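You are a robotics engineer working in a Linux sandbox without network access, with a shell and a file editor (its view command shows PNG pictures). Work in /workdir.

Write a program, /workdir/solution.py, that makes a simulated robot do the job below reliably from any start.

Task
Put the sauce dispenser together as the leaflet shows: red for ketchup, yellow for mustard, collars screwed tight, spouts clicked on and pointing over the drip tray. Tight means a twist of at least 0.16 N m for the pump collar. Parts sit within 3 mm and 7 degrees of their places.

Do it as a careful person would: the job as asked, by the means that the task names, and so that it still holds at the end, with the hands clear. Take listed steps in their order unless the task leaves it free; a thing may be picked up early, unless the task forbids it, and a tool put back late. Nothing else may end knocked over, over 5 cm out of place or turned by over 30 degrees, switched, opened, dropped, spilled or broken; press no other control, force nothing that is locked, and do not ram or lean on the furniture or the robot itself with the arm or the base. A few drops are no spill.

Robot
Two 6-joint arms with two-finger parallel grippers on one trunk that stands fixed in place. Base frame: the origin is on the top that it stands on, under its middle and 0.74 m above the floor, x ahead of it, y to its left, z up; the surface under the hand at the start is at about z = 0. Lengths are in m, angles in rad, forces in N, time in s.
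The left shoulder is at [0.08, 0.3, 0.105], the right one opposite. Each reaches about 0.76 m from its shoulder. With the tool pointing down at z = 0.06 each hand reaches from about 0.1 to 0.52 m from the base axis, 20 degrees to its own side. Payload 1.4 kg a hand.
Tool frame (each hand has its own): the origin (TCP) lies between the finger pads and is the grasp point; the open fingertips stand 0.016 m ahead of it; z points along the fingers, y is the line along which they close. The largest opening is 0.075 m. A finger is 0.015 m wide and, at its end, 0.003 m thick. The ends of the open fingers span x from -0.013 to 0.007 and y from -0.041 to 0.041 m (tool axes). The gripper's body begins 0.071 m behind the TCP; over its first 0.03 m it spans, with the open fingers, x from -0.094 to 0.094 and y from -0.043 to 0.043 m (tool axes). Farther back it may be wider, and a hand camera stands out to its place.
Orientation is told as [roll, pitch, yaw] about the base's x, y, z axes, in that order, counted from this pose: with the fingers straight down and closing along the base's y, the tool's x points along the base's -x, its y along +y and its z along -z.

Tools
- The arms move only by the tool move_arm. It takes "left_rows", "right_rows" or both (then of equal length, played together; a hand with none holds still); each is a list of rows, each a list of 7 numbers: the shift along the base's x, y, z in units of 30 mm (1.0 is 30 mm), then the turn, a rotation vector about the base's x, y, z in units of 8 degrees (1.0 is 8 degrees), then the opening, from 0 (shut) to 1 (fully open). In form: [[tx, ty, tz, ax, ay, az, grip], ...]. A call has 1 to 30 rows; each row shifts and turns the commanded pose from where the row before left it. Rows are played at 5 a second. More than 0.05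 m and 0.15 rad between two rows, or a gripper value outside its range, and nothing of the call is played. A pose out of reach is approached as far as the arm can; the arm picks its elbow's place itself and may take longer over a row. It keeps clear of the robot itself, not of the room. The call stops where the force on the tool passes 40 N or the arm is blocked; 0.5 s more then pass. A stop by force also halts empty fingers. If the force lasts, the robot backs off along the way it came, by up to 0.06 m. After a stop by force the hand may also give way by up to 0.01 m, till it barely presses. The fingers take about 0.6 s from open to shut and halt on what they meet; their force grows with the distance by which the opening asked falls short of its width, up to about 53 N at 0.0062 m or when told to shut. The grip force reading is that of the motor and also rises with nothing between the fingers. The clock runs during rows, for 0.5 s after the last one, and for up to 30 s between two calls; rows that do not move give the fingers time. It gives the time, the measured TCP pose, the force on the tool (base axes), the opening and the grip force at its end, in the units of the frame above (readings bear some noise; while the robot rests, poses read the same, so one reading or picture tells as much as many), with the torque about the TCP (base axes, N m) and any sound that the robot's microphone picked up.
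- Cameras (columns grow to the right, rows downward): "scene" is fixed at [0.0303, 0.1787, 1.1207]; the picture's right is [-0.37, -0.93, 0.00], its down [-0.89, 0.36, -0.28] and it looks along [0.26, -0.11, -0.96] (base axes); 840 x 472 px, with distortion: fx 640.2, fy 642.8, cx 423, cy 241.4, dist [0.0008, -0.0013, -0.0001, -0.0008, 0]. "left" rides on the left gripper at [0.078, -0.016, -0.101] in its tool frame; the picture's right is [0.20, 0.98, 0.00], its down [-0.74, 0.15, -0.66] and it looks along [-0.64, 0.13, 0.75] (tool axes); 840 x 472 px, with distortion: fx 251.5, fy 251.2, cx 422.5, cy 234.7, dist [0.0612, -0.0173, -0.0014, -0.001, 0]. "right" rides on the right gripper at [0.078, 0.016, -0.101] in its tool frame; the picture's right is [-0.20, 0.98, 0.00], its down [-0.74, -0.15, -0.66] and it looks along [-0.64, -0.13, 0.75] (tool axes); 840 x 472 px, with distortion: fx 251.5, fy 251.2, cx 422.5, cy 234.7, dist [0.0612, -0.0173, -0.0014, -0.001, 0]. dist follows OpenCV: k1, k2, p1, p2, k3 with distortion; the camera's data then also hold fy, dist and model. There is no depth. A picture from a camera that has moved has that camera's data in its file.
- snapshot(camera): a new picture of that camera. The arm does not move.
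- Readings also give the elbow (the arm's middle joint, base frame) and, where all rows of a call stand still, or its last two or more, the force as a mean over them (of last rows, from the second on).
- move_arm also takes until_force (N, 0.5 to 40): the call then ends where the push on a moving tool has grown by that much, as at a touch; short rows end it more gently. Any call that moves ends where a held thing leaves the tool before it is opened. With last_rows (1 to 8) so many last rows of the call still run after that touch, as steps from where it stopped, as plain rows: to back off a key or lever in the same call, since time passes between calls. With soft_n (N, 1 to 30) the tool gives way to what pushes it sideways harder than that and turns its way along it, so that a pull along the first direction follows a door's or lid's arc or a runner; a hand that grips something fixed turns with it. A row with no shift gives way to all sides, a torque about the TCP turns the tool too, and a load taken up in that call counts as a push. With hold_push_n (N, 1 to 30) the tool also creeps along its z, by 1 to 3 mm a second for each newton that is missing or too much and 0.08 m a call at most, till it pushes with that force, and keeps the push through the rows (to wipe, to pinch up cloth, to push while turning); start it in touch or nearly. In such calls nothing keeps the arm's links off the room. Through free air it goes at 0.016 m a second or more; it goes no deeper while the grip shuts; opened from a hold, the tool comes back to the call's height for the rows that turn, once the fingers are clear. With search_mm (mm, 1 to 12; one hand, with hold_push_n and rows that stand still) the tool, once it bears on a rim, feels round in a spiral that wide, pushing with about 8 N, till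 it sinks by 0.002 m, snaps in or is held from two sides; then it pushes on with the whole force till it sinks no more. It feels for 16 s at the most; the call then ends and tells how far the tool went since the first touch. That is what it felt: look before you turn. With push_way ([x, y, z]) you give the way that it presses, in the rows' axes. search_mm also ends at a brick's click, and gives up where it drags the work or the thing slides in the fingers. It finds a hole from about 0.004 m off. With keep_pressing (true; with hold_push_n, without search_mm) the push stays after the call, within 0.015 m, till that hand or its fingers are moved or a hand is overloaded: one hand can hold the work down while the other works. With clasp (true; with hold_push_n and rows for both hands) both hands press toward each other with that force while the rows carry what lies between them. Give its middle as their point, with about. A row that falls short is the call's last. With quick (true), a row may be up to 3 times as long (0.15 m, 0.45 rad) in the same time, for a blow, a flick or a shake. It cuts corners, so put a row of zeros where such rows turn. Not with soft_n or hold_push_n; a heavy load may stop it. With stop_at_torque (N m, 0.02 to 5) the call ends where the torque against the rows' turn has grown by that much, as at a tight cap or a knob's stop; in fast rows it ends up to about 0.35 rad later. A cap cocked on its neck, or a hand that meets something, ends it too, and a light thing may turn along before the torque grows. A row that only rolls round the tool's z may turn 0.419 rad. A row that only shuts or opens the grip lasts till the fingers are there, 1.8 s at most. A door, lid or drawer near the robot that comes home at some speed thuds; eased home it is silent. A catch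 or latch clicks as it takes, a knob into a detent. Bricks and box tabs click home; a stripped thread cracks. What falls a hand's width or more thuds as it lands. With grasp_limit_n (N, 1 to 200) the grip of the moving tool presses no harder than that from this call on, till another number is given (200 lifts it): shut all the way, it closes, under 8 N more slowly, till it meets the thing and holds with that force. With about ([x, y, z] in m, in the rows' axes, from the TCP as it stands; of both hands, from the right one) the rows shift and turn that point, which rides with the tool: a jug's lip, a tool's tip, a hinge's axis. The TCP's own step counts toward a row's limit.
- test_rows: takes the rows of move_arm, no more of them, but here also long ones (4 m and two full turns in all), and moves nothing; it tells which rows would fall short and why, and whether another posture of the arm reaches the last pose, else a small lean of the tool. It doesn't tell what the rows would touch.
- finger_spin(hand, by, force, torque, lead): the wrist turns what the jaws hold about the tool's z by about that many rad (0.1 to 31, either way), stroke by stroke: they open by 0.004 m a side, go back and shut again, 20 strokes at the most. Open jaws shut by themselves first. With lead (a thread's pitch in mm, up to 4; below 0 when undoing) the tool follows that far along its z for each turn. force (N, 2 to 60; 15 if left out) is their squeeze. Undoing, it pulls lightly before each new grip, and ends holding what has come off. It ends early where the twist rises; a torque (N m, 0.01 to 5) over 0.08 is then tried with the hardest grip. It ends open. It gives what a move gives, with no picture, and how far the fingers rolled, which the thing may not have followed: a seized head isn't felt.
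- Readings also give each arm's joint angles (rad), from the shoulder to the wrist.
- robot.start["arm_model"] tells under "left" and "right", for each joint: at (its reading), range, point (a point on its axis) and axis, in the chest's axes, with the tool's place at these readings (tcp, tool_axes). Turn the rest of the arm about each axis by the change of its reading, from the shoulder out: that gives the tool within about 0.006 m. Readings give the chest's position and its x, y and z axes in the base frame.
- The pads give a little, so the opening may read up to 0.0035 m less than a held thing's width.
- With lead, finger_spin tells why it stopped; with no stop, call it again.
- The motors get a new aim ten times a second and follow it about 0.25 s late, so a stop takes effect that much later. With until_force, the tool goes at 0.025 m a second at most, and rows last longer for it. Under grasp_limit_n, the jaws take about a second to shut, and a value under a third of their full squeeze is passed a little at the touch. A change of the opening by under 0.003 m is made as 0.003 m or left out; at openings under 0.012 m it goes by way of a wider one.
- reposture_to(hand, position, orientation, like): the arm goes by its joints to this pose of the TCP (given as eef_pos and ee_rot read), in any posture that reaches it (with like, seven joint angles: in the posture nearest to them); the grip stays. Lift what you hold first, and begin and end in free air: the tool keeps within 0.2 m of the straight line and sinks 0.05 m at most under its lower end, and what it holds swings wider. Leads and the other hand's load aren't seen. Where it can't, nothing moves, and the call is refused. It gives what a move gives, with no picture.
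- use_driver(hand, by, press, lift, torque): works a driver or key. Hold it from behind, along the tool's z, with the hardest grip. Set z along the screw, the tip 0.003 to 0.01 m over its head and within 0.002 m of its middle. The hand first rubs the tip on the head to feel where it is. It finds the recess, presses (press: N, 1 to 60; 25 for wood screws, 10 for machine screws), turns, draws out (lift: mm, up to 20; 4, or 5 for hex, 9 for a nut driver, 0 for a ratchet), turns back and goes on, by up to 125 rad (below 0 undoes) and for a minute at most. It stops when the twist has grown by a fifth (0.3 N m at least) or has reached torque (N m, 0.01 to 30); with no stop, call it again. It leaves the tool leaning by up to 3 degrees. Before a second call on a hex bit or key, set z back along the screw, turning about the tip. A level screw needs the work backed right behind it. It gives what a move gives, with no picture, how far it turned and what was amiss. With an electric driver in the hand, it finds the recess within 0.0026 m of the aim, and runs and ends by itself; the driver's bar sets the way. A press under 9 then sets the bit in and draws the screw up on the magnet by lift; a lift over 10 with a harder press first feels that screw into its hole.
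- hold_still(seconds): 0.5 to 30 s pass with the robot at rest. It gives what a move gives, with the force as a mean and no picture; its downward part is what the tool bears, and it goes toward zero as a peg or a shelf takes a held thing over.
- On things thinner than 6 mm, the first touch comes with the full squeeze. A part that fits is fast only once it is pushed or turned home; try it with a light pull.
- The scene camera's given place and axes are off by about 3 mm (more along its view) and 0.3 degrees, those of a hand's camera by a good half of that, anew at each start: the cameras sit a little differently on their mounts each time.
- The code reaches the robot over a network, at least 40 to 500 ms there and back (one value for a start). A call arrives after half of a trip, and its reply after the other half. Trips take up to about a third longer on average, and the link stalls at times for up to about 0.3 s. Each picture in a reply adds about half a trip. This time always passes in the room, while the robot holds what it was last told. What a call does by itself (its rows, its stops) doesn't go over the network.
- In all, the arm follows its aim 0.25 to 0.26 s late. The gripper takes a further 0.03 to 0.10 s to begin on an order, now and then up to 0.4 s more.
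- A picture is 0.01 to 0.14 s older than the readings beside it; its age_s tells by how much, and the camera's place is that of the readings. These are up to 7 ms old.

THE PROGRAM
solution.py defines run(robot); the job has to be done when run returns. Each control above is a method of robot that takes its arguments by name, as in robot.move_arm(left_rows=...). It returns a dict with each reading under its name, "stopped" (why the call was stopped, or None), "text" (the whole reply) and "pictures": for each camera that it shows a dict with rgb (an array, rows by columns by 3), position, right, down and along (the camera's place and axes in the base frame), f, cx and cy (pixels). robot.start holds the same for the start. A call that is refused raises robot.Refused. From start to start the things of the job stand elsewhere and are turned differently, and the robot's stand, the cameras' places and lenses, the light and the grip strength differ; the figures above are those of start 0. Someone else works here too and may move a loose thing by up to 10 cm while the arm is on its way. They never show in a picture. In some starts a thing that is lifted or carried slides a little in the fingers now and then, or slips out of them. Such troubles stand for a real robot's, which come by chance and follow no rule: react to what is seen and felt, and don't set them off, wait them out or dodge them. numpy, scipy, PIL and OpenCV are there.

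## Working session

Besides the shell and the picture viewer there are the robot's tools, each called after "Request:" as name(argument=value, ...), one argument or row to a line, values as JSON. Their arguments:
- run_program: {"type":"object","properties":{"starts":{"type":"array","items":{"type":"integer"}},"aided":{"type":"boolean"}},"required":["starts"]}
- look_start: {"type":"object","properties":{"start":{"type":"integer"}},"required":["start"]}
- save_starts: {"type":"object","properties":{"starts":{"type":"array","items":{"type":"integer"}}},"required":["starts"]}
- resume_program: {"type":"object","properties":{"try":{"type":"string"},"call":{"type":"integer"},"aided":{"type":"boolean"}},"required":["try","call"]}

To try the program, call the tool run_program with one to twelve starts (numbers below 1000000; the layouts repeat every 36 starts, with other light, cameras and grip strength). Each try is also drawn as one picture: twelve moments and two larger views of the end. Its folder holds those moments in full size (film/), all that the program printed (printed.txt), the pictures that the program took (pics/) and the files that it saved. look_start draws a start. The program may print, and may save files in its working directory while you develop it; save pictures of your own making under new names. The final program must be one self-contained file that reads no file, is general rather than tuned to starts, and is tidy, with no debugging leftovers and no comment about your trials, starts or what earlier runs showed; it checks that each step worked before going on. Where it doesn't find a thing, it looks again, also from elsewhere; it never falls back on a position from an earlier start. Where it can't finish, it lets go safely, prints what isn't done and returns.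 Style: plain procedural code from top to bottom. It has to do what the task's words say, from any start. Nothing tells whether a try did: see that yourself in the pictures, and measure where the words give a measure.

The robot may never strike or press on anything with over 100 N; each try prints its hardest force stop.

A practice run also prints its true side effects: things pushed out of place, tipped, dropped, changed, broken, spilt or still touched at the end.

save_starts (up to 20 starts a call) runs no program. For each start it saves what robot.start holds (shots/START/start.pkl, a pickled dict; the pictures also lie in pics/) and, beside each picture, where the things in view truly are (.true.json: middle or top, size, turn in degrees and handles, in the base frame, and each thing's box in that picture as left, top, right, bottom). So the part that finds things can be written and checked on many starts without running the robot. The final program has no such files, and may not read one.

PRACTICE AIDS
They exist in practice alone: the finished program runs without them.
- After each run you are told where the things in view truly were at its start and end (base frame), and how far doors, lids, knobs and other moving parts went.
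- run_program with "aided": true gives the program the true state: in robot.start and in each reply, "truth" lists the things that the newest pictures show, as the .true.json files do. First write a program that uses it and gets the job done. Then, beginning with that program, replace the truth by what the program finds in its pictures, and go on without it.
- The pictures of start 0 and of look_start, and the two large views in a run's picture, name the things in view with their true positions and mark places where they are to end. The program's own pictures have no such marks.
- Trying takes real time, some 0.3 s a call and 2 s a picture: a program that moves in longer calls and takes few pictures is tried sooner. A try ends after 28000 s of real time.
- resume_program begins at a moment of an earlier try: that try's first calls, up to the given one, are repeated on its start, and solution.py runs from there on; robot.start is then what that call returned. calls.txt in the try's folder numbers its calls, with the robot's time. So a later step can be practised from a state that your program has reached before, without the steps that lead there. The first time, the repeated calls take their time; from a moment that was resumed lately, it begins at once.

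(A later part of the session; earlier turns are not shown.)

```bash
cd /workdir && cat src/g_find.py src/h_calib.py
```

```text
# ---------------------------------------------------------------- finding things

WANTED = [("dispenser", None), ("tray", None), ("plunger", "red"), ("plunger", "yellow"), ("spout", "red"), ("spout", "yellow"),
          ("rest", None)] + [(kind, None) for kind in ("collar", "barrel", "spring", "ball") for _ in range(2)]
TONES = {"dispenser": "plain", "tray": "dark", "collar": "dark", "barrel": "light", "rest": "light", "spring": "plain", "ball": "plain"}
HEADINGS = {"dispenser": np.arange(0, 360, 30), "spout": np.arange(0, 360, 8), "tray": np.arange(0, 180, 12), "rest": np.arange(0, 180, 20)}
GRID_STEP = 4 * MM
SEARCH_GRID = np.stack(np.meshgrid(np.arange(-0.16, 0.92, GRID_STEP), np.arange(-0.85, 0.85, GRID_STEP), [0], indexing="ij"), -1)[:, :, 0]
IN_REACH = np.minimum(*[norm(SEARCH_GRID - base_of(hand), axis=2) for hand in SIDE]) < 0.85
WORK_AREA = SEARCH_GRID[70:190:4, 90:340:4].reshape(-1, 3)


def ramp(values, low, high):
    return np.clip((values - low) / (high - low), 0, 1)


def tones(view):
    """For each tone, how much each pixel has it, as against the blue of the table."""
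    if view.tones is None:
        red, green, blue = np.moveaxis(np.log(view.image + 6), -1, 0)
        measures = np.array([red - blue, red - green, green - blue, (red + green + blue) / 3])
        pixels = project(view, WORK_AREA)
        pixels = pixels[~at_pixels(view.robot, pixels, True)]
        samples = np.array([at_pixels(m, pixels) for m in measures]) if len(pixels) > 30 else measures[:, ~view.robot]
        table = np.median(samples[:, samples[0] <= np.median(samples[0])], axis=1)
        warmth, redness, yellowness, brightness = measures - table[:, None, None]
        red, yellow = ramp(redness, 0.5, 0.8), ramp(yellowness, 0.55, 0.95)
        grey = 1 - np.maximum(red, yellow)
        dark = grey * ramp(-brightness, 0.2, 0.6) * ramp(warmth, 0.05, 0.2)
        other = np.maximum(ramp(warmth, 0.08, 0.28), ramp(-brightness, 0.6, 1.0))
        view.tones = {"red": red * (1 - yellow), "yellow": yellow, "other": other, "plain": grey * other, "dark": dark,
                      "light": grey * other * ramp(brightness, -0.5, 0.1)}
    return view.tones


def silhouettes(view, kind, T):
    """The pixels of the corners of each convex piece of a part."""
    if kind == "ball":
        centre = apply(T, MIDDLE[kind])
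        return [project(view, centre + mirrored_horizon(view.T[:3, 3] - centre) * MIDDLE[kind][2])]
    return [project(view, apply(T, hull)) for hull in HULLS[kind]]


def in_front(view, kind, T):
    return ((apply(T, POINTS[kind]) - view.T[:3, 3]) @ view.T[:3, 2]).min() > 0.015


def mask_known(views, but=None):
    """Marks as free the pixels that show neither the robot nor a known thing."""
    for view in views:
        mask = view.robot.astype(np.uint8)
        for thing in S.things:
            if thing is not but and in_front(view, thing.kind, thing.T):
                for pixels in silhouettes(view, thing.kind, thing.T):
                    paint(mask, pixels)
        view.free = cv2.dilate(mask, np.ones((3, 3))) == 0


def likeness(view, thing, T):
    """How well the thing's silhouette at T, in its tone, stands out from the table; and how much of it is in sight."""
    if not in_front(view, thing.kind, T):
        return 0.0, 0.0
    pieces = silhouettes(view, thing.kind, T)
    pixels = np.vstack(pieces)
    rim = int(np.clip(4 * MM * view.f[0] / norm(T[:3, 3] - view.T[:3, 3]), 2, 6))
    low, high = pixels.min(0).astype(int) - rim - 2, pixels.max(0).astype(int) + rim + 3
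    (x0, y0), (x1, y1) = np.maximum(low, 0), np.minimum(high, view.free.shape[::-1])
    if min(x1 - x0, y1 - y0) < 3 or (high - low).max() > 1200:
        return 0.0, 0.0
    mask = np.zeros((high - low)[::-1], np.uint8)
    for piece in pieces:
        paint(mask, piece - low)
    window, inner = np.s_[y0:y1, x0:x1], np.s_[y0 - low[1]:y1 - low[1], x0 - low[0]:x1 - low[0]]
    inside = (mask[inner] > 0) & view.free[window]
    around = (cv2.dilate(mask, np.ones((2 * rim + 1,) * 2)) > mask)[inner] & view.free[window]
    if min(inside.sum(), around.sum()) < 12:
        return 0.0, 0.0
    tone, other = tones(view)[thing.colour or TONES[thing.kind]][window], tones(view)["other"][window]
    return tone[inside].mean() - (0.6 * tone[around] + 0.4 * other[around]).mean(), inside.sum() / mask.sum()


def evidence(views, thing, T):
    """The likeness over all pictures, and how much of the thing they show in all."""
    scores, shares = np.array([likeness(view, thing, T) for view in views]).T
    return scores @ shares / (shares.sum() + 0.25), shares.sum()


def climb(views, thing, T):
    """Shifts and turns the pose on the table till the silhouette fits best."""
    best = evidence(views, thing, T)[0]
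    for size in np.array([16, 8, 4, 2, 1]) * MM:
        for _ in range(8 if size < RADIUS[thing.kind] / 2 else 0):
            steps = np.array([-size, size])
            trials = [*T @ shift(x=steps), *T @ shift(y=steps)]
            if thing.kind in HEADINGS:
                trials += [*T @ turn("z", steps / RADIUS[thing.kind])]
            merits = [evidence(views, thing, trial)[0] for trial in trials]
            if max(merits) <= best:
                break
            best, T = max(merits), trials[np.argmax(merits)]
    return T


def blobs(views, thing):
    """Places on the table where patches of the thing's tone and about its size show."""
    height = 0.09 if thing.kind == "dispenser" else MIDDLE[thing.kind][2]
    sums = 0
    for view in views:
        layers = np.dstack([tones(view)[thing.colour or TONES[thing.kind]], tones(view)["other"], np.ones_like(view.free)])
        pixels = project(view, SEARCH_GRID + [0, 0, height]).astype(np.float32)
        sums = sums + cv2.remap(layers * view.free[..., None], pixels, None, cv2.INTER_LINEAR)
    tone, other = np.moveaxis(sums[..., :2] / np.maximum(sums[..., 2:], 1), -1, 0)
    width = np.ptp(POINTS[thing.kind][:, :2], axis=0).min() / GRID_STEP
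    too_wide = cv2.morphologyEx(np.where(sums[..., 2] < 0.9, 1, other), cv2.MORPH_OPEN, np.ones((int(0.75 * width) * 2 + 5,) * 2))
    size = 0.3 * width
    response = cv2.GaussianBlur(tone * (1 - too_wide), (0, 0), size) - 0.7 * cv2.GaussianBlur(other, (0, 0), 2.5 * size)
    peaks = (response == cv2.dilate(response, np.ones((2 * int(size) + 3,) * 2))) & (response > 0.08) & IN_REACH
    places = SEARCH_GRID[peaks][np.argsort(-response[peaks])]
    return [p for p in places if all(kind != thing.kind or norm(p - ghost) > 0.025 for kind, ghost in S.ghosts)][:10]


def fit_standing(view, thing, lift=0.01):
    """Fits a thing that stands on the table to the picture's edges. Gives the share confirmed."""
    doubt = [5, 5, lift, 0.01, 0.01, 5 if thing.kind in HEADINGS else 0.01]
    motion, match = refine(view, [thing], shift(*thing.T[:3, 3]), doubt, reaches=(5, 3, 2, 2) if view.camera == "scene" else (8, 5, 3, 2, 2))
    thing.T = motion @ thing.T
    return match


def sightings(views, thing):
    """Poses at which the pictures may show the thing standing on the table, each with its merit."""
    starts = []
    for place in blobs(views, thing):
        poses = shift(*place) @ turn("z", HEADINGS.get(thing.kind, np.zeros(1)) * DEG)
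        merits = np.array([evidence(views, thing, T)[0] for T in poses])
        peaks = (merits >= np.roll(merits, 1)) & (merits >= np.roll(merits, -1)) | (thing is S.dispenser)
        starts += [(merit, T) for merit, T in zip(merits[peaks], poses[peaks]) if merit > 0.1]
    for _, start in sorted(starts, key=lambda start: -start[0])[:18 if thing is S.dispenser else 5]:
        thing.T, match = climb(views, thing, start), 0.6
        if thing.kind not in SHINY:
            match = fit_standing(max(views, key=lambda view: detail(view, thing)), thing)
        score = evidence(views, thing, thing.T)[0]
        D.cands.append((thing.kind, thing.colour, score, match, thing.T))  #DEV
        if score > 0.27 and match > 0.4:
            yield score + match, thing.T


def detail(view, thing):
    """How well a picture shows the thing: the share in sight, weighed by its size there."""
    return likeness(view, thing, thing.T)[1] ** 2 * view.f[0] / norm(view.T[:3, 3] - thing.T[:3, 3])


def lose(thing):
    S.things = [other for other in S.things if other is not thing]
    S.missing.append(thing)
    thing.state = "loose"


def loose(kind=None):
    return [thing for thing in S.things if thing.state == "loose" and kind in (None, thing.kind)]


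def update_map(views):
    """Forgets loose things that the pictures contradict, and looks in them for all that is missing."""
    for thing in loose():
        mask_known(views, thing)
        score, seen = evidence(views, thing, thing.T)
        if seen > 0.6 and score < 0.2 and thing.T[2, 3] < 3 * MM:
            log("  lost", thing.kind, thing.colour, round(score, 2), round(seen, 2), thing.T[:2, 3])  #DEV
            lose(thing)
    wanted, S.missing = sorted(S.missing, key=lambda thing: WANTED.index((thing.kind, thing.colour))), []
    for thing in wanted:
        mask_known(views)
        found = list(sightings(views, thing))
        if found:
            thing.T = max(found, key=lambda sighting: sighting[0])[1]
            clear_room(thing)
            D.found(thing, found)  #DEV
        (S.things if found else S.missing).append(thing)
    for thing in S.things:
        if thing.state == "fitted":
            thing.T = S.dispenser.T @ thing.seat


def map_room(views):
    """Maps what else stands on the table: all that no picture sees the table through."""
    hidden, seen = VOXELS[..., 0] > 0.08, np.zeros(MAP_SIZE, bool)
    mask_known(views)
    for view in views:
        table = cv2.erode((tones(view)["other"] < 0.4).astype(np.uint8), np.ones((3, 3)))
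        shows = at_pixels(view.free * (1 + table), project(view, VOXELS[hidden]))
        seen[hidden] |= shows == 1
        hidden[hidden] = shows < 2
    set_room(ndimage.binary_opening(np.logical_and.accumulate(hidden, axis=2) & seen, np.ones((3, 3, 3))))


def set_room(filled):
    S.room = ndimage.distance_transform_edt(~filled) * CELL if filled.any() else np.ones(MAP_SIZE)


def clear_room(thing):
    """Takes a thing that has now been found off the map of unknown things."""
    filled = S.room == 0
    own = distance_to(thing.kind, apply(inv(thing.T), VOXELS[filled])) < 25 * MM
    if own.any():
        filled[filled] = ~own
        set_room(ndimage.binary_opening(filled, np.ones((3, 3, 3))))


# ---------------------------------------------------------------- calibrating the arms

def landmarks():
    return [t for t in S.things if t.state == "loose" and t.kind not in ("spring", "ball")]


def tool_error(hand, q, calibration):
    return true_links(hand, q, calibration)[-1][:3, 3] - links(hand, q)[-1][:3, 3]


def guess_wrist(hand, views):
    """Tries the wrist's joint offsets on a grid, for those that lay the map best over the pictures' edges."""
    samples = []
    for view in views:
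        terms = [edge_terms(view, thing, thing.T[:3, 3], 2) for thing in landmarks()]
        terms = [t for t in terms if t]
        if terms:
            dx, dy = (cv2.Sobel(view.image, -1, *d) / 8 for d in ((1, 0), (0, 1)))
            maps = [cv2.GaussianBlur(np.minimum(norm(dx * np.cos(a) + dy * np.sin(a), axis=2), 8), (0, 0), 3) for a in np.arange(4) * np.pi / 4]
            maps = np.array([m - across for m, across in zip(maps, maps[2:] + maps[:2])])
            points, normals, spacing = (np.concatenate([getattr(t, name) for t in terms])[::2] for name in ("points", "normals", "spacing"))
            samples.append((view, maps, points, np.round(np.arctan2(normals[:, 1], normals[:, 0]) * 4 / np.pi).astype(int) % 4, spacing))

    def calibration_for(offsets):
        calibration = np.r_[0, 0, 0, offsets, np.zeros(9)]
        calibration[6:9] = -tool_error(hand, S.home[hand], calibration)
        return calibration

    def merit(calibration):
        total = 0
        for view, maps, points, bins, spacing in samples:
            view.T = camera_at(hand, view.q, calibration)
            x, y = np.clip(project(view, points), 0, np.array(maps.shape[:0:-1]) - 1).astype(int).T
            total += maps[bins, y, x] @ spacing
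        return total

    best = np.zeros(3)
    for steps in (np.arange(-7.5, 7.6, 1.5), np.arange(-1, 1.1, 0.5)):
        grid = best + np.array(np.meshgrid(steps, steps, steps)).reshape(3, -1).T * DEG
        best = max(grid, key=lambda offsets: merit(calibration_for(offsets)))
    return calibration_for(best)


def adjust_all(views, reaches):
    """Fits the arms, the scene camera and the things' places to all pictures together.

    Gives for each picture the share of the expected edges that it confirms.
    """
    things = landmarks()
    first = {"left": 0, "right": 15, "scene": 30, "things": 36, "views": 36 + 3 * len(things)}
    doubt = np.r_[ARM_DOUBT, ARM_DOUBT, [4 * MM] * 3, [0.3 * DEG] * 3, [10 * MM, 10 * MM, 5 * DEG] * len(things),
                  ([0.5 * MM] * 3 + [0.15 * DEG] * 3) * len(views)]
    belief = np.diag(doubt ** -2.0)
    for hand in SIDE:  # at the start, the tool is about where it is read
        J = np.zeros((3, len(doubt)))
        J[:, first[hand]:first[hand] + 15] = np.array([tool_error(hand, S.home[hand], e) - tool_error(hand, S.home[hand], 0 * e)
                                                       for e in np.eye(15) * 1e-5]).T / 1e-5
        belief += J.T @ J / (4 * MM) ** 2
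    x = np.zeros(len(doubt))
    x[:36] = np.r_[S.calibration["left"], S.calibration["right"], S.scene_error]
    before = [thing.T for thing in things]

    def camera(k, x):
        view, at = views[k], first[views[k].camera]
        if view.camera == "scene":
            return nudged(view.given, x[at:at + 6])
        return nudged(camera_at(view.camera, view.q, x[at:at + 15]), x[first["views"] + 6 * k:][:6])

    for reach in reaches:
        blocks, matches = [], []
        for k, view in enumerate(views):
            view.T = camera(k, x)
            columns = np.r_[first[view.camera] + np.arange(6 if view.camera == "scene" else 15), first["views"] + 6 * k + np.arange(6)]
            moves = np.array([difference(camera(k, x + 1e-5 * (np.arange(len(x)) == c)), view.T) for c in columns]).T / 1e-5
            within = min(reach, 3) if view.camera == "scene" else reach
            found = [(n, edge_terms(view, thing, thing.T[:3, 3], within)) for n, thing in enumerate(things)]
            found = [(n, terms) for n, terms in found if terms]
            for n, terms in found:
                lever = things[n].T[:3, 3] - view.T[:3, 3]
                J = -terms.J @ np.vstack([moves[:3] + np.cross(moves[3:].T, lever).T, moves[3:]])
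                blocks.append((terms, within, np.c_[J, terms.J[:, [0, 1, 5]]], np.r_[columns, first["things"] + 3 * n + np.arange(3)]))
            matches.append(confirmed([terms for _, terms in found]))
        step = np.zeros(len(x))
        for _ in range(4):
            H, g = belief.copy(), -belief @ x
            for terms, within, J, columns in blocks:
                weighted = J.T * robust(terms, terms.offsets - J @ step[columns], within) * 0.3
                H[np.ix_(columns, columns)] += weighted @ J
                g[columns] += weighted @ terms.offsets
            step = np.linalg.solve(H, g)
        x += step
        for n, thing in enumerate(things):
            dx, dy, spin = x[first["things"] + 3 * n:][:3]
            thing.T = nudged(before[n], np.array([dx, dy, 0, 0, 0, spin]))
    S.calibration, S.scene_error = {"left": x[:15], "right": x[15:30]}, x[30:36]
    return matches


def lookouts(hand, target):
    """Joint readings from which the hand's camera sees the target from above, in varied postures."""
    toward = target[:2] - base_of(hand)[:2]
    near = np.clip(norm(toward) - 0.16, 0.14, 0.4)
    for swing, out, height, tilt, roll in ((0, 0, 0.25, 20, 0), (0.45, 0.08, 0.22, 25, -55), (-0.45, 0.08, 0.22, 25, 55),
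                                           (0.15, 0.12, 0.22, 30, -10), (-0.3, -0.05, 0.2, 10, 10), (0.5, 0, 0.2, 15, 0),
                                           (0, -0.08, 0.3, 30, 30), (0.2, -0.1, 0.26, 20, -30)):
        swung = shift(*base_of(hand)) @ turn("z", np.arctan2(toward[1], toward[0]) + swing * SIDE[hand])
        T = swung @ shift(max(near + out, 0.14), 0, height) @ turn("y", -(tilt + np.arange(0, 25, 5)) * DEG) @ DOWN @ turn("z", -roll * SIDE[hand] * DEG)
        q = joints_for(hand, T)
        q = q[joint_room(q) > 0.08]
        if len(q) and clearance(hand, q[:1], FULL_OPENING)[0] > 35 * MM:
            yield q[0]


def calibrate(scene_views):
    views = list(scene_views)
    for hand in SIDE:
        own = []
        for q in lookouts(hand, middle_of(S.dispenser)):
            if len(own) < 5 and travel(hand, q):
                own.append(look(hand))
        park(hand)
        S.calibration[hand] = guess_wrist(hand, own)
        views += own
    matches = adjust_all(views, (10, 7, 5, 3, 2, 2))
    log("calibration", np.round(matches, 2), {h: (np.round(c[:6] / DEG, 2), np.round(c[6:12] / MM, 1)) for h, c in S.calibration.items()})  #DEV
    return views
```

```bash
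cd /workdir && cat src/i_grasp.py src/k_job.py
```

```text
# ---------------------------------------------------------------- choosing grasps

TILTS = np.array([-15, 0, 12, 24, 35, 45, 55, 65, 75]) * DEG
SPINS = turn("z", np.arange(24) * 15 * DEG)
BACK_OFF, LIFT = 45 * MM, 35 * MM


def grips(places, tilts=TILTS, pad=(1, 0, 8)):
    """Tool poses with the pad on each place (a frame on the part, closing along its y), at each tilt."""
    tools = turn("y", -tilts) @ DOWN @ shift(*np.multiply(pad, -MM))
    return (np.reshape(places, (-1, 1, 4, 4)) @ tools).reshape(-1, 4, 4)


def part(width, holds, alike, seat, entry, release, capture, force=200):
    """How a part is handled.

    holds: tool poses in its frame. alike: the turns that leave it as it is.
    seat, entry, release: the height of its foot when it is home, where it meets its place, and where it is let go.
    capture: how far off it may be and still go in.
    """
    return SimpleNamespace(width=width * MM, holds=holds, alike=alike, seat=seat * MM, entry=entry * MM,
                           release=release * MM, capture=capture * MM, force=force)


TRAY_HOLDS = grips([shift(0, -23 * MM, 19 * MM) @ spin @ shift(x * MM) for spin in SPINS[::12] for x in (-30, -45, -75)]
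                   + [shift(93 * MM, 0, 19 * MM) @ spin for spin in SPINS[6::12]])
SPOUT_HOLDS = grips(shift(z=14 * MM) @ turn("z", np.add.outer([90, 270], [0, -20, 20, -40, 40]) * DEG))
SPOUT_HOLDS = SPOUT_HOLDS[distance_to("spout", apply(SPOUT_HOLDS, hand_balls("left", 36 * MM)[:, :3])).min(1) > 1.5 * MM]
BALL_TURNS = (SPINS[:, None] @ shift(z=9.5 * MM) @ turn("y", -TILTS) @ shift(z=-9.5 * MM)).reshape(-1, 4, 4)
PARTS = {
    "tray": part(2, TRAY_HOLDS, SPINS[::12], 4, 10, 5, 2),
    "barrel": part(36, grips(shift(z=91 * MM)), SPINS, 29, 104, 31, 2.4),
    "ball": part(19, grips(shift(z=9.5 * MM), TILTS[1:2], (2, 0, 11)), BALL_TURNS, 33.5, 124, 128, 4, force=25),
    "spring": part(26, grips(shift(z=32 * MM)), SPINS, 55, 126, 108, 1.1),
    "plunger": part(13, grips(shift(z=68 * MM)), SPINS, 95, 126, 97, 2.4),
    "collar": part(47.4, grips(shift(z=34 * MM)), SPINS, 92, 139, 104, 2.2),
    "spout": part(34, SPOUT_HOLDS, SPINS[:1], 163, 175, 164, 1.5),
}
ROD_TOP = PARTS["spout"].entry


def approach_height(kind):
    """Where a part's foot comes to before it goes down to its place; a collar has to clear the rod."""
    return (ROD_TOP if kind == "collar" else PARTS[kind].entry) + 16 * MM


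def open_for(kind):
    return min(PARTS[kind].width + (20 if kind == "tray" else 30) * MM, FULL_OPENING)


def strain(hand, tools, opening, skip):
    """How awkward each tool pose is; infinite where the hand can't go."""
    q = joints_for(hand, tools)
    room, cost = joint_room(q), np.full(len(tools), np.inf)
    can = room > 0.035
    if can.any():
        gap = clearance(hand, q[can], opening, skip, load=False)
        reach = norm(tools[can, :2, 3] - base_of(hand)[:2], axis=1)
        awkward = 0.03 / room[can] + 0.004 / (np.maximum(gap, 0) + 0.002) + 0.3 * q[can, 4] ** 2 + 0.05 * q[can, 5] ** 2 + reach ** 2
        cost[can] = np.where(gap > 0, awkward, np.inf)
    return cost


def ways_to_hold(hand, thing, T, rise, holds):
    """For each hold of the thing at pose T: the cost of its best version, and that tool pose.

    The hand must also be able to back off, and to lift the thing by rise.
    """
    how = PARTS[thing.kind]
    tools = (T @ how.alike[:, None] @ holds).reshape(-1, 4, 4)
    cost = 0.5 * np.arccos(-tools[:, 2, 2].clip(-1, 1)) ** 2
    for poses, opening in ((tools, open_for(thing.kind)), (shift(z=rise) @ tools, how.width), (tools @ shift(z=-BACK_OFF), open_for(thing.kind))):
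        left = np.isfinite(cost)
        cost[left] += strain(hand, poses[left], opening, thing) / 2
    cost = cost.reshape(len(how.alike), -1)
    best = cost.argmin(0), np.arange(cost.shape[1])
    off_centre = norm(holds[:, :2, 3], axis=1) ** 2 * 100 * (thing.kind == "tray")
    return cost[best] + off_centre, tools.reshape(*cost.shape, 4, 4)[best]


def options(thing, T, rise=LIFT):
    return {hand: ways_to_hold(hand, thing, T, rise, PARTS[thing.kind].holds) for hand in SIDE}


def cheapest(thing, take, put, goal):
    """The best plan for one hand to take the thing and put it at the goal, from the options for each."""
    hand = min(SIDE, key=lambda hand: (take[hand][0] + put[hand][0]).min())
    costs = take[hand][0] + put[hand][0]
    k = costs.argmin()
    return SimpleNamespace(thing=thing, hand=hand, cost=costs[k], take=take[hand][1][k], put=put[hand][1][k], goal=goal)


def free_spots(thing):
    """Poses in which the thing can be set down well clear of all else, the handiest first."""
    places = np.array([[x, y, 0] for x in np.arange(0.16, 0.53, 0.04) for y in np.arange(-0.52, 0.53, 0.04)])
    gap = gap_to_things(places + [0, 0, 0.015], np.ptp(POINTS[thing.kind][:, :2], axis=0).min() / 2, thing)
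    reach = np.array([norm(places - base_of(hand), axis=1) for hand in SIDE])
    merit = 4 * gap - np.maximum(reach.max(0), 0.36) - 3 * np.maximum(0.22 - reach.min(0), 0)
    chosen = []
    for place in places[np.argsort(-merit)][np.sort(-merit) < 1]:
        if len(chosen) < 14 and all(norm(place - other) > 0.07 for other in chosen):
            spins = SPINS[::3] if thing.kind == "spout" else SPINS[:12:3] if thing.kind == "tray" else SPINS[:1]
            poses = shift(*place) @ spins
            poses = poses[gap_to_things(apply(poses, SURFACE_BALLS[thing.kind][:, :3]), 0, thing).min(1) > 25 * MM]
            chosen += [place] * bool(len(poses))
            yield from poses


def plan_detour(thing, take, put):
    """Where no hand can bring the thing straight to its place: the best move to a spot from which one can."""
    best, least = None, np.inf
    for spot in free_spots(thing):
        there = options(thing, spot)
        plan = cheapest(thing, take, there, spot)
        cost = plan.cost + min(cheapest(thing, there, put, None).cost, 20 + min(there[hand][0].min() for hand in SIDE))
        if cost < least:
            best, least = plan, cost
    return best


# ---------------------------------------------------------------- the job

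STEPS = [("tray", "front")] + [(kind, place) for kind in ("barrel", "ball", "spring", "plunger") for place in ("red", "yellow")] \
    + [(kind, place) for place in ("red", "yellow") for kind in ("collar", "tighten")] + [("spout", "red"), ("spout", "yellow")]


def still_missing():
    return [thing for thing in S.missing if thing.kind != "rest"]


def scene_views():
    """Pictures of the scene camera with the arms parked in two ways, so that they hide nothing in both."""
    views = []
    for swing in (-0.15, 1.0):
        for hand in SIDE:
            park(hand, (swing, swing + 0.3, swing - 0.3))
        views.append(look("scene"))
        mark("scene", views[-1])  #DEV
    return views


def look_around(views):
    """Looks all round both arms with the hand cameras till nothing is missing."""
    for swing in (0, -0.8, 0.8, -1.6, 1.6, -2.2):
        for hand in SIDE:
            if not still_missing():
                return
            S.slack[hand] = np.eye(4)
            poses = shift(*base_of(hand)) @ turn("z", swing * SIDE[hand]) @ shift(np.array([0.26, 0.2, 0.15]), 0, 0.25)
            q = joints_for(hand, poses @ turn("y", -20 * DEG) @ DOWN)
            q = q[joint_room(q) > 0.05]
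            q = q[clearance(hand, q, FULL_OPENING) > 25 * MM]
            if len(q) and park(OTHER[hand]) and travel(hand, q[0]):
                views.append(look(hand))
                mark("around", views[-1])  #DEV
                update_map(views)


def survey():
    """Maps the table and calibrates the arms."""
    views = [view_of("scene", S.robot.start["pictures"]["scene"])]
    for hand in SIDE:
        travel(hand, np.r_[S.q[hand][0], TUCKED[1:]])
    views += scene_views()
    update_map(views)
    need(all(thing is not S.dispenser for thing in S.missing), "the dispenser is nowhere to be seen")
    map_room(views)
    views = calibrate(views)
    update_map(views)
    look_around(views)
    map_room(views)
    for view in views:  #DEV
        mark("survey", view)  #DEV
    log("SURVEY", [(t.kind, terr(t)) for t in S.things if terr(t) is None or norm(terr(t)[:2]) > 6], "missing", [t.kind for t in S.missing])  #DEV


def parts_for(kind, place):
    return [thing for thing in loose(kind) if thing.colour in (None, place)]


def bring(kind, place):
    """Picks up a part for the place, by way of a spot on the table if need be. Gives the hand that has it."""
    for _ in range(4):
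        update_map([look("scene")])
        if not parts_for(kind, place) or any(thing is S.dispenser for thing in S.missing):
            views = scene_views()
            update_map(views)
            look_around(views)
        need(parts_for(kind, place), f"the {kind} is nowhere to be seen")
        need(all(thing is not S.dispenser for thing in S.missing), "the dispenser is nowhere to be seen")
        S.slack = {hand: np.eye(4) for hand in SIDE}
        goal = S.dispenser.T @ PLACES[place] @ shift(z=PARTS[kind].release)
        ways = [(thing, options(thing, thing.T), options(thing, goal, approach_height(kind) - PARTS[kind].release)) for thing in parts_for(kind, place)]
        plan = min((cheapest(thing, take, put, goal) for thing, take, put in ways), key=lambda plan: plan.cost)
        if plan.cost < 7:
            pick(plan)
            return plan.hand
        detours = [detour for detour in (plan_detour(*way) for way in ways) if detour]
        need(detours, f"no hand can reach the {kind}")
        plan = min(detours, key=lambda plan: plan.cost)
        pick(plan)
        set_down(plan.hand, plan.goal)
    raise Setback(f"no hand can bring the {kind} to its place")


def recover():
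    """Leaves both hands empty and clear of things."""
    for hand in SIDE:
        thing = S.held[hand]
        if thing and holding(hand):
            try:
                put_aside(hand)
            except Setback as trouble:
                print("Setback:", trouble)
        if S.held[hand]:
            let_go(hand)
            if thing.T[2, 3] > 5 * MM:
                lose(thing)
        elif clearance(hand, S.q[hand][None], S.opening[hand])[0] < 15 * MM:
            set_grip(hand, max(S.opening[hand], S.grip[hand] * FULL_OPENING))
            back_off(hand)


def carry_out(kind, place):
    for _ in range(6):
        try:
            if kind == "tighten":
                screw_down(place)
            else:
                fit(bring(kind, place), place)
            log("DONE", kind, place)  #DEV
            return True
        except Setback as trouble:
            print("Setback:", trouble)
            log("SETBACK", trouble)  #DEV
            recover()
    return False


def run(robot):
    begin(robot)
    steps = list(STEPS)
    try:
        survey()
        checkpoint(steps)  #DEV
        while steps and carry_out(*steps[0]):
            steps.pop(0)
            checkpoint(steps)  #DEV
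    except Setback as trouble:
        print("Setback:", trouble)
    for hand in SIDE:
        park(hand)
    print("Not done: " + ", ".join(f"{kind} ({place})" for kind, place in steps) if steps else "The dispenser is put together.")
```

```bash
cd /workdir && cat src/j_handle.py
```

```text
# ---------------------------------------------------------------- picking up and setting down

class Setback(Exception):
    """Something didn't go as planned; the step is taken up again."""


def need(condition, trouble):
    if not condition:
        raise Setback(trouble)


def go_to(hand, tool):
    """Travels to a tool pose. What pictures told of the arm's error doesn't hold there."""
    S.slack[hand] = np.eye(4)
    take_readings(S.reply)
    need(travel(hand, joints_for(hand, tool)), "no free way for the arm")


def add_slack(view, correction):
    """Corrects where the picture's camera, and with it the hand, is believed to be."""
    hand = view.camera
    S.slack[hand], view.T = correction @ S.slack[hand], correction @ view.T
    if S.held[hand]:
        S.held[hand].T = correction @ S.held[hand].T


def see_loose(hand, thing):
    """Finds the thing in the hand's picture. Gives how far from its supposed place it is."""
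    view, before = look(hand), thing.T
    if before[2, 3] > 3 * MM or leaning(before) > 1 * DEG:
        score = match = fit_near(view, thing, before, before, [3, 3, 3, 2, 2, 2 if thing.kind in HEADINGS else 0.01])
    else:
        mask_known([view], thing)
        thing.T = climb([view], thing, before)
        match = fit_standing(view, thing, 1.5)
        score = evidence([view], thing, thing.T)[0]
        add_slack(view, shift(z=-thing.T[2, 3]))
        thing.T = shift(z=-thing.T[2, 3]) @ thing.T
    log("  loose", thing.kind, round(score, 2), round(match, 2), difference(thing.T, before)[:3] / MM, "err", terr(thing))  #DEV
    mark("loose", view)  #DEV
    if score < 0.2 or match < 0.3:
        S.ghosts.append((thing.kind, before[:3, 3]))
        lose(thing)
        update_map([look("scene"), view])
        raise Setback(f"the {thing.kind} is no longer where it was")
    return norm(thing.T[:3, 3] - before[:3, 3])


def holding(hand):
    return S.opening[hand] > max(PARTS[S.held[hand].kind].width - 5 * MM, 0.8 * MM)


def see_held(view):
    """Measures how the part sits in the fingers."""
    hand = view.camera
    thing, tool = S.held[hand], tool_now(hand)
    need(holding(hand), f"the {thing.kind} slipped out of the fingers")
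    match = fit_near(view, thing, tool @ thing.taken, tool, [1.5, 0.7, 1.5, 0.5, 2, 0.5], 0.5)
    thing.in_hand = inv(tool) @ thing.T
    D.held = f"held {match:.2f} {difference(inv(tool) @ thing.T @ inv(thing.taken), np.eye(4)) / [MM, MM, MM, DEG, DEG, DEG]}"  #DEV
    need(match > 0.3, f"the {thing.kind} doesn't sit in the fingers as it should")


def pick(plan):
    """Takes the thing and lifts it. Its frame is then the one that it is to have at the plan's goal."""
    hand, thing, how = plan.hand, plan.thing, PARTS[plan.thing.kind]
    hold = inv(thing.T) @ plan.take
    log("PICK", thing.kind, hand, round(plan.cost, 2), "tilt", round(np.arccos(-plan.take[2, 2]) / DEG), round(np.arccos(-plan.put[2, 2]) / DEG), "at", thing.T[:2, 3], "to", plan.goal[:3, 3])  #DEV
    park(OTHER[hand])
    set_grip(hand, open_for(thing.kind))
    go_to(hand, plan.take @ shift(z=-BACK_OFF))
    need(see_loose(hand, thing) < 20 * MM, f"the {thing.kind} has been moved")
    settle(hand, thing.T @ hold @ shift(z=-BACK_OFF), 4 * MM)
    need(glide(hand, thing.T @ hold @ shift(z=-3 * MM)), f"the hand can't get to the {thing.kind}")
    need(see_loose(hand, thing) < 10 * MM, f"the {thing.kind} has been moved")
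    settle(hand, thing.T @ hold)
    log("  miss", difference(thing.T @ hold, tool_now(hand))[:3] / MM)  #DEV
    need(norm(difference(thing.T @ hold, tool_now(hand))[:3]) < 4 * MM, f"the hand can't get to the {thing.kind}")
    set_grip(hand, 0, how.force)
    in_hand = inv(tool_now(hand)) @ thing.T
    thing.in_hand = thing.taken = shift(y=-apply(in_hand, hold[:3, 3])[1]) @ in_hand
    thing.state, S.held[hand] = "held", thing
    need(holding(hand) and S.opening[hand] < how.width + 4 * MM, f"the fingers missed the {thing.kind}")
    glide(hand, shift(z=LIFT) @ tool_now(hand))
    view = look(hand)
    see_held(view)
    log("  lifted", round(S.opening[hand] / MM, 1), D.held, "err", terr(thing))  #DEV
    mark("lifted", view)  #DEV
    relabel = hold @ inv(plan.put) @ plan.goal
    thing.in_hand = thing.taken = thing.in_hand @ relabel
    take_readings(S.reply)


def sink(hand, done, steps=10):
    """Lets the hand down by the shoulder alone, a little at a time. True once done(), False if it meets something."""
    stalls = 0
    for _ in range(steps):
        if done() or stalls == 2:
            break
        before = S.q[hand][1]
        resync(hand)
        send(hand, [S.q[hand] + DROOP + np.eye(6)[1] * (FRICTION[1] + 0.011 + 0.008 * stalls)] * 2)
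        stalls = stalls + 1 if S.q[hand][1] - before < 0.004 + 0.004 * stalls else 0
        D.sunk.append(round(float(tool_now(hand)[2, 3] / MM), 1))  #DEV
    relax(hand)
    return done()


def back_off(hand):
    away = tool_now(hand) @ shift(z=-BACK_OFF)
    return glide(hand, away) or glide(hand, shift(z=BACK_OFF) @ tool_now(hand))


def let_go(hand):
    thing = S.held[hand]
    set_grip(hand, open_for(thing.kind))
    thing.state, S.held[hand] = "loose", None
    back_off(hand)


def set_down(hand, spot):
    thing = S.held[hand]
    go_to(hand, shift(z=LIFT) @ spot @ inv(thing.in_hand))
    need(holding(hand), f"the {thing.kind} slipped out of the fingers")
    over = shift(z=7 * MM) @ spot @ inv(thing.in_hand)
    glide(hand, over)
    settle(hand, over, 2 * MM)
    D.sunk = []  #DEV
    sink(hand, lambda: thing.T[2, 3] < -8 * MM)
    log("  set down", D.sunk, thing.T[:3, 3])  #DEV
    let_go(hand)
    thing.T = shift(*thing.T[:2, 3]) @ turn("z", heading(thing.T))


def put_aside(hand):
    """Sets what the hand holds down on the table, as it is held."""
    thing = S.held[hand]
    glide(hand, shift(z=LIFT) @ tool_now(hand))
    ways = [(*ways_to_hold(hand, thing, spot, LIFT, inv(thing.in_hand)[None]), spot) for spot in free_spots(thing)]
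    need(ways, f"no room to set the {thing.kind} down")
    cost, tool, spot = min(ways, key=lambda way: way[0][0])
    need(np.isfinite(cost[0]), f"no room to set the {thing.kind} down")
    thing.in_hand = thing.taken = inv(tool[0]) @ spot
    set_down(hand, spot)


# ---------------------------------------------------------------- fitting a part

def seat_of(kind, place):
    return PLACES[place] @ shift(z=PARTS[kind].seat)


def fitted(kind, place):
    return next((t for t in S.things if t.state == "fitted" and t.kind == kind and t.place == place), None)


def take_bearings(hand, place):
    """Looks, and corrects the hand's believed pose by the dispenser in the picture."""
    view = look(hand)
    frame = S.dispenser.T @ PLACES[place] @ shift(z=0.1 * (place != "front"))
    undo = inv(S.slack[hand])
    add_slack(view, undo)
    marks = [S.dispenser] + [t for t in S.things if t.state == "fitted" and t.kind in ("barrel", "collar")]
    held, S.things = S.things, [t for t in S.things if t.state != "held"]
    if S.held[hand]:
        mask = view.robot.astype(np.uint8)
        for pixels in silhouettes(view, S.held[hand].kind, S.held[hand].T):
            paint(mask, pixels)
        robot, view.robot = view.robot, cv2.dilate(mask, np.ones((5, 5))) > 0
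    motion, match = refit(view, marks, frame, [4, 4, 3, 0.5, 0.5, 0.7], difference(undo @ frame, frame))
    if S.held[hand]:
        view.robot = robot
    S.things = held
    add_slack(view, inv(motion))
    D.bear = f"bear {match:.2f} {difference(motion @ frame, frame) / [MM, MM, MM, DEG, DEG, DEG]}"  #DEV
    if match < 0.45:
        mark("nobearing", view)  #DEV
        log(D.bear)  #DEV
        S.slack[hand] = np.eye(4)
        lose(S.dispenser)
        raise Setback("the dispenser is no longer where it was")
    return view


def find_mouth(view, kind, place):
    """The pose in which a part just meets its place: over the barrel's bore, or over the top of the rod."""
    mouth = S.dispenser.T @ PLACES[place] @ shift(z=PARTS[kind].entry)
    if kind in ("collar", "spout"):
        plunger, upright = fitted("plunger", place), S.dispenser.T @ seat_of("plunger", place)
        fit_near(view, plunger, upright, upright, [0.6, 0.6, 0.3, 1.5, 1.5, 0.01], 0.4)
        mouth[:2, 3] = apply(plunger.T, POINTS["plunger"].max(0) * [0, 0, 1])[:2]
        log("  rod", (mouth[:2, 3] - upright[:2, 3]) / MM)  #DEV
    return mouth


def line_up(hand, place, goal):
    """Brings the held part to a little over the goal, from where the shoulder alone will take it there."""
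    thing = S.held[hand]
    tilt, spin = {"tray": (0.06, 0.09), "spout": (0.015, 0.03)}.get(thing.kind, (0.015, 0.003))
    within = np.clip(0.35 * PARTS[thing.kind].capture, 0.45 * MM, 1 * MM)

    def state():
        arc = jacobian(hand, thing.in_hand[:3, 3])[:3, 1]
        weights = np.diag([1, 1, 0.2, tilt, tilt, spin])
        weights[:2, 2] = -arc[:2] / arc[2]
        over = shift(*arc / arc[2] * 4.5 * MM) @ goal
        error = weights @ difference(over, thing.T)
        return over, weights, max(norm(error[:2]) / within, norm(error[2:]) / (0.9 * MM))

    trims = 0  #DEV
    for looks in range(8):
        view = take_bearings(hand, place)
        if thing.kind not in SHINY:
            see_held(view)
        if state()[2] < 1 + 0.1 * looks:
            break
        for _ in range(4):
            over, weights, miss = state()
            if miss < 0.9:
                break
            trims += 1  #DEV
            if norm(over[:3, 3] - thing.T[:3, 3]) > 8 * MM:
                glide(hand, over @ inv(thing.in_hand))
            else:
                trim(hand, over @ inv(thing.in_hand), thing.in_hand[:3, 3], weights)
    mark("hover", view)  #DEV
    log("  lined", looks, trims, round(state()[2], 1), D.bear, D.held, "rel", rel_err(thing))  #DEV
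    need(holding(hand), f"the {thing.kind} slipped out of the fingers")
    need(state()[2] < 4, f"the {thing.kind} can't be lined up")


def enter(hand, place):
    """Feels the held part into its place. Each miss narrows down how wrong the pictures are, and so the next aim."""
    thing = S.held[hand]
    how, random = PARTS[thing.kind], np.random.default_rng(0)
    go_to(hand, S.dispenser.T @ PLACES[place] @ shift(z=approach_height(thing.kind)) @ inv(thing.in_hand))
    view = take_bearings(hand, place)
    mouth = find_mouth(view, thing.kind, place)
    ray = (mouth[:3, 3] - view.T[:3, 3]) / norm(mouth[:3, 3] - view.T[:3, 3])
    errors = (0.7 * random.standard_t(4, (1500, 3)) + 1.3 * random.standard_t(4, (1500, 1)) * ray) * MM
    odds, aim = np.ones(len(errors)), np.zeros(3)
    for _ in range(9):
        if thing.kind != "ball":
            see_held(view)
        mark("high", view)  #DEV
        log("  high", D.bear, D.held, "rel", rel_err(thing), "aim", aim / MM)  #DEV
        if thing.kind == "collar":
            settle(hand, shift(z=thing.T[2, 3] - mouth[2, 3]) @ mouth @ inv(thing.in_hand), 3 * MM)
        glide(hand, shift(*aim) @ mouth @ shift(z=9 * MM) @ inv(thing.in_hand))
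        line_up(hand, place, shift(*aim) @ mouth)
        depth = {"tray": 4.5, "ball": -10}.get(thing.kind, 6.5) * MM
        D.sunk = []  #DEV
        entered = sink(hand, lambda: thing.T[2, 3] < mouth[2, 3] + aim[2] - depth)
        log("  sunk", entered, D.sunk, (thing.T[:3, 3] - mouth[:3, 3]) / MM)  #DEV
        if entered:
            return aim * [1, 1, 0]
        true = thing.T[:3, 3] - mouth[:3, 3] + errors
        odds *= (0.1 + ramp(norm(true[:, :2], axis=1) / how.capture, 0.6, 1.2)) / (1 + ((true[:, 2] + 0.7 * MM) / (1.5 * MM)) ** 2) ** 2
        chances = (norm(errors[:300, None, :2] - errors[:, :2], axis=2) < how.capture) @ odds
        aim = -np.r_[errors[chances.argmax(), :2], odds @ errors[:, 2] / odds.sum()]
        glide(hand, shift(z=16 * MM) @ tool_now(hand))
        view = take_bearings(hand, place)
    raise Setback(f"the {thing.kind} won't go into its place")


def lower(hand, goal):
    """Lowers the held part to the goal in short steps. Gives how far above it the part is stopped."""
    thing = S.held[hand]
    for _ in range(12):
        height = thing.T[2, 3] - goal[2, 3]
        step = min(height, 12 * MM)
        if height < 1.5 * MM:
            break
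        glide(hand, shift(z=height - step) @ goal @ inv(thing.in_hand), 5 * MM)
        if thing.T[2, 3] - goal[2, 3] > height - 0.3 * step:
            break
    log("  lowered", (thing.T[:3, 3] - goal[:3, 3]) / MM, S.reply[hand + "_force"])  #DEV
    return thing.T[2, 3] - goal[2, 3]


def push_command(hand, point, force):
    """The change of the joint commands that makes a point of the tool push down with the force."""
    return -force * jacobian(hand, point)[2] / STIFFNESS


def click_on(hand):
    """Presses the spout down, harder and harder, till it clicks."""
    foot, snaps = S.held[hand].in_hand[:3, 3], S.snaps
    for force in (3, 6, 9, 12, 15, 18, 21, 25, 29):
        down = np.linalg.solve(jacobian(hand, foot), [0, 0, -3 * MM, 0, 0, 0])
        resync(hand)
        send(hand, [S.q[hand] + DROOP + push_command(hand, foot, force) + down + (abs(down) > 0.002) * np.sign(down) * FRICTION] * 2)
        log("  press", force, S.reply[hand + "_force"], round(S.held[hand].T[2, 3] / MM, 1))  #DEV
        if S.snaps > snaps:
            break
    relax(hand)
    need(S.snaps > snaps, "the spout doesn't click on")


def check_seated(hand, thing, place):
    """Looks whether the part that was let go is in its place."""
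    view = take_bearings(hand, place)
    seat = S.dispenser.T @ seat_of(thing.kind, place)
    if thing.kind in SHINY:
        barrel = fitted("barrel", place)
        match = refine(view, [barrel], barrel.T, [0.5] * 6, reaches=(2, 2))[1]
        log("  mouth", round(match, 2), D.bear)  #DEV
        mark("seated", view)  #DEV
        need(match > 0.4, f"the {thing.kind} didn't drop into the barrel")
        return
    start = shift(z=10 * MM) @ seat if thing.kind == "collar" else seat
    thing.T = start
    match = fit_near(view, thing, start, start, [1.5, 1.5, 3, 2, 2, 2 if thing.kind in HEADINGS else 0.01])
    off = difference(thing.T, seat)
    log("  seated", round(match, 2), off / [MM, MM, MM, DEG, DEG, DEG], D.bear, brief(truth_of(thing)))  #DEV
    mark("seated", view)  #DEV
    rise = (apply(thing.T, POINTS[thing.kind]) - apply(seat, POINTS[thing.kind]))[:, 2].max()
    need(match > 0.4 and norm(off[:2]) < 4 * MM and rise < (20 if thing.kind == "collar" else 4) * MM, f"the {thing.kind} isn't in its place")


def fit(hand, place):
    thing = S.held[hand]
    how = PARTS[thing.kind]
    aim = enter(hand, place)
    short = lower(hand, shift(*aim) @ S.dispenser.T @ PLACES[place] @ shift(z=how.release))
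    need(short < 8 * MM, f"the {thing.kind} jams")
    if thing.kind == "spout":
        click_on(hand)
    let_go(hand)
    if thing.kind in SHINY:
        thing.T = S.dispenser.T @ seat_of(thing.kind, place)
    check_seated(hand, thing, place)
    if thing.kind != "collar":
        thing.T = S.dispenser.T @ seat_of(thing.kind, place)
    thing.state, thing.place, thing.seat = "fitted", place, inv(S.dispenser.T) @ thing.T


# ---------------------------------------------------------------- screwing a collar down

SCREW_OPENING, PITCH = 68 * MM, 3 * MM


def plan_strokes(collar, place):
    """The hand, the hold and the angles about the neck that give a long stroke."""
    angles, best = np.arange(-360, 360, 5) * DEG, None
    low, high = (S.dispenser.T @ seat_of("collar", place) @ shift(z=z) @ turn("z", angles[:72]) for z in (0, 11 * MM))
    for hand in SIDE:
        for hold in PARTS["collar"].holds:
            cost = np.max([strain(hand, tools, SCREW_OPENING, collar) for tools in (low @ hold, high @ hold)], axis=0)
            cost = np.tile(cost, 2)
            for count in (25, 21, 17, 13, 9, 6):
                worst = np.lib.stride_tricks.sliding_window_view(cost, count).max(1)
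                total = worst.min() + 25 / count + 0.5 * np.arccos(-hold[2, 2]) ** 2
                if np.isfinite(total) and (best is None or total < best.cost):
                    best = SimpleNamespace(cost=total, hand=hand, hold=hold, angles=angles[worst.argmin():][:count])
    need(best, "no hand can turn the collar")
    return best


def screw_down(place):
    """Turns the collar clockwise in strokes. The light grip is a clutch: it slips once the collar is tight."""
    collar = fitted("collar", place)
    plan = plan_strokes(collar, place)
    hand, angles = plan.hand, plan.angles
    log("SCREW", hand, round(np.arccos(-plan.hold[2, 2]) / DEG), angles[[0, -1]] / DEG, round(plan.cost, 2))  #DEV
    seat = S.dispenser.T @ seat_of("collar", place)

    def tools(angles):
        return shift(z=collar.T[2, 3] - seat[2, 3]) @ seat @ turn("z", angles) @ plan.hold

    def measure():
        view = take_bearings(hand, place)
        upright = shift(z=collar.T[2, 3] - seat[2, 3]) @ seat
        match = fit_near(view, collar, upright, upright, [0.5, 0.5, 2.5, 1, 1, 0.01])
        collar.seat = inv(S.dispenser.T) @ collar.T
        mark("screw", view)  #DEV
        D.held = f"{match:.2f} {brief(truth_of(collar))}"  #DEV
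        need(match > 0.35, "the collar can't be seen on its neck")
        return collar.T[2, 3] - seat[2, 3]

    park(OTHER[hand])
    set_grip(hand, SCREW_OPENING)
    middle = angles[len(angles) // 2]
    go_to(hand, tools(middle) @ shift(z=-BACK_OFF))
    measure()
    need(glide(hand, tools(middle)), "the hand can't get to the collar")
    back, twists, force, slips = angles[len(angles) // 2:], [], 10, 0
    for _ in range(int(2200 * DEG / np.ptp(angles))):
        follow(hand, joints_for(hand, tools(back[1::2])))
        settle(hand, tools(angles[-1]), 3 * MM)
        height = measure()
        settle(hand, tools(angles[-1]), 1.5 * MM)
        set_grip(hand, 0, force)
        need(abs(S.opening[hand] - PARTS["collar"].width) < 5 * MM, "the fingers missed the collar")
        send(hand, leading(hand, joints_for(hand, tools(angles[-2::-1]))) + push_command(hand, np.zeros(3), 3))
        twists.append(S.reply[hand + "_torque"][2])
        log("  stroke", round(height / MM, 1), force, round(S.reply[hand + "_grasp_force"], 1), S.reply[hand + "_torque"], S.reply[hand + "_force"], D.held, D.bear[:9])  #DEV
        relax(hand)
        set_grip(hand, SCREW_OPENING)
        back = angles
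        if height < 1.5 * MM:
            slips += twists[-1] - np.median(twists) > 0.18
            if slips == 2:
                break
    height = measure()
    follow(hand, joints_for(hand, tools(angles[1:len(angles) // 2])))
    back_off(hand)
    need(slips == 2 and height < 2 * MM, "the collar isn't tight")
```

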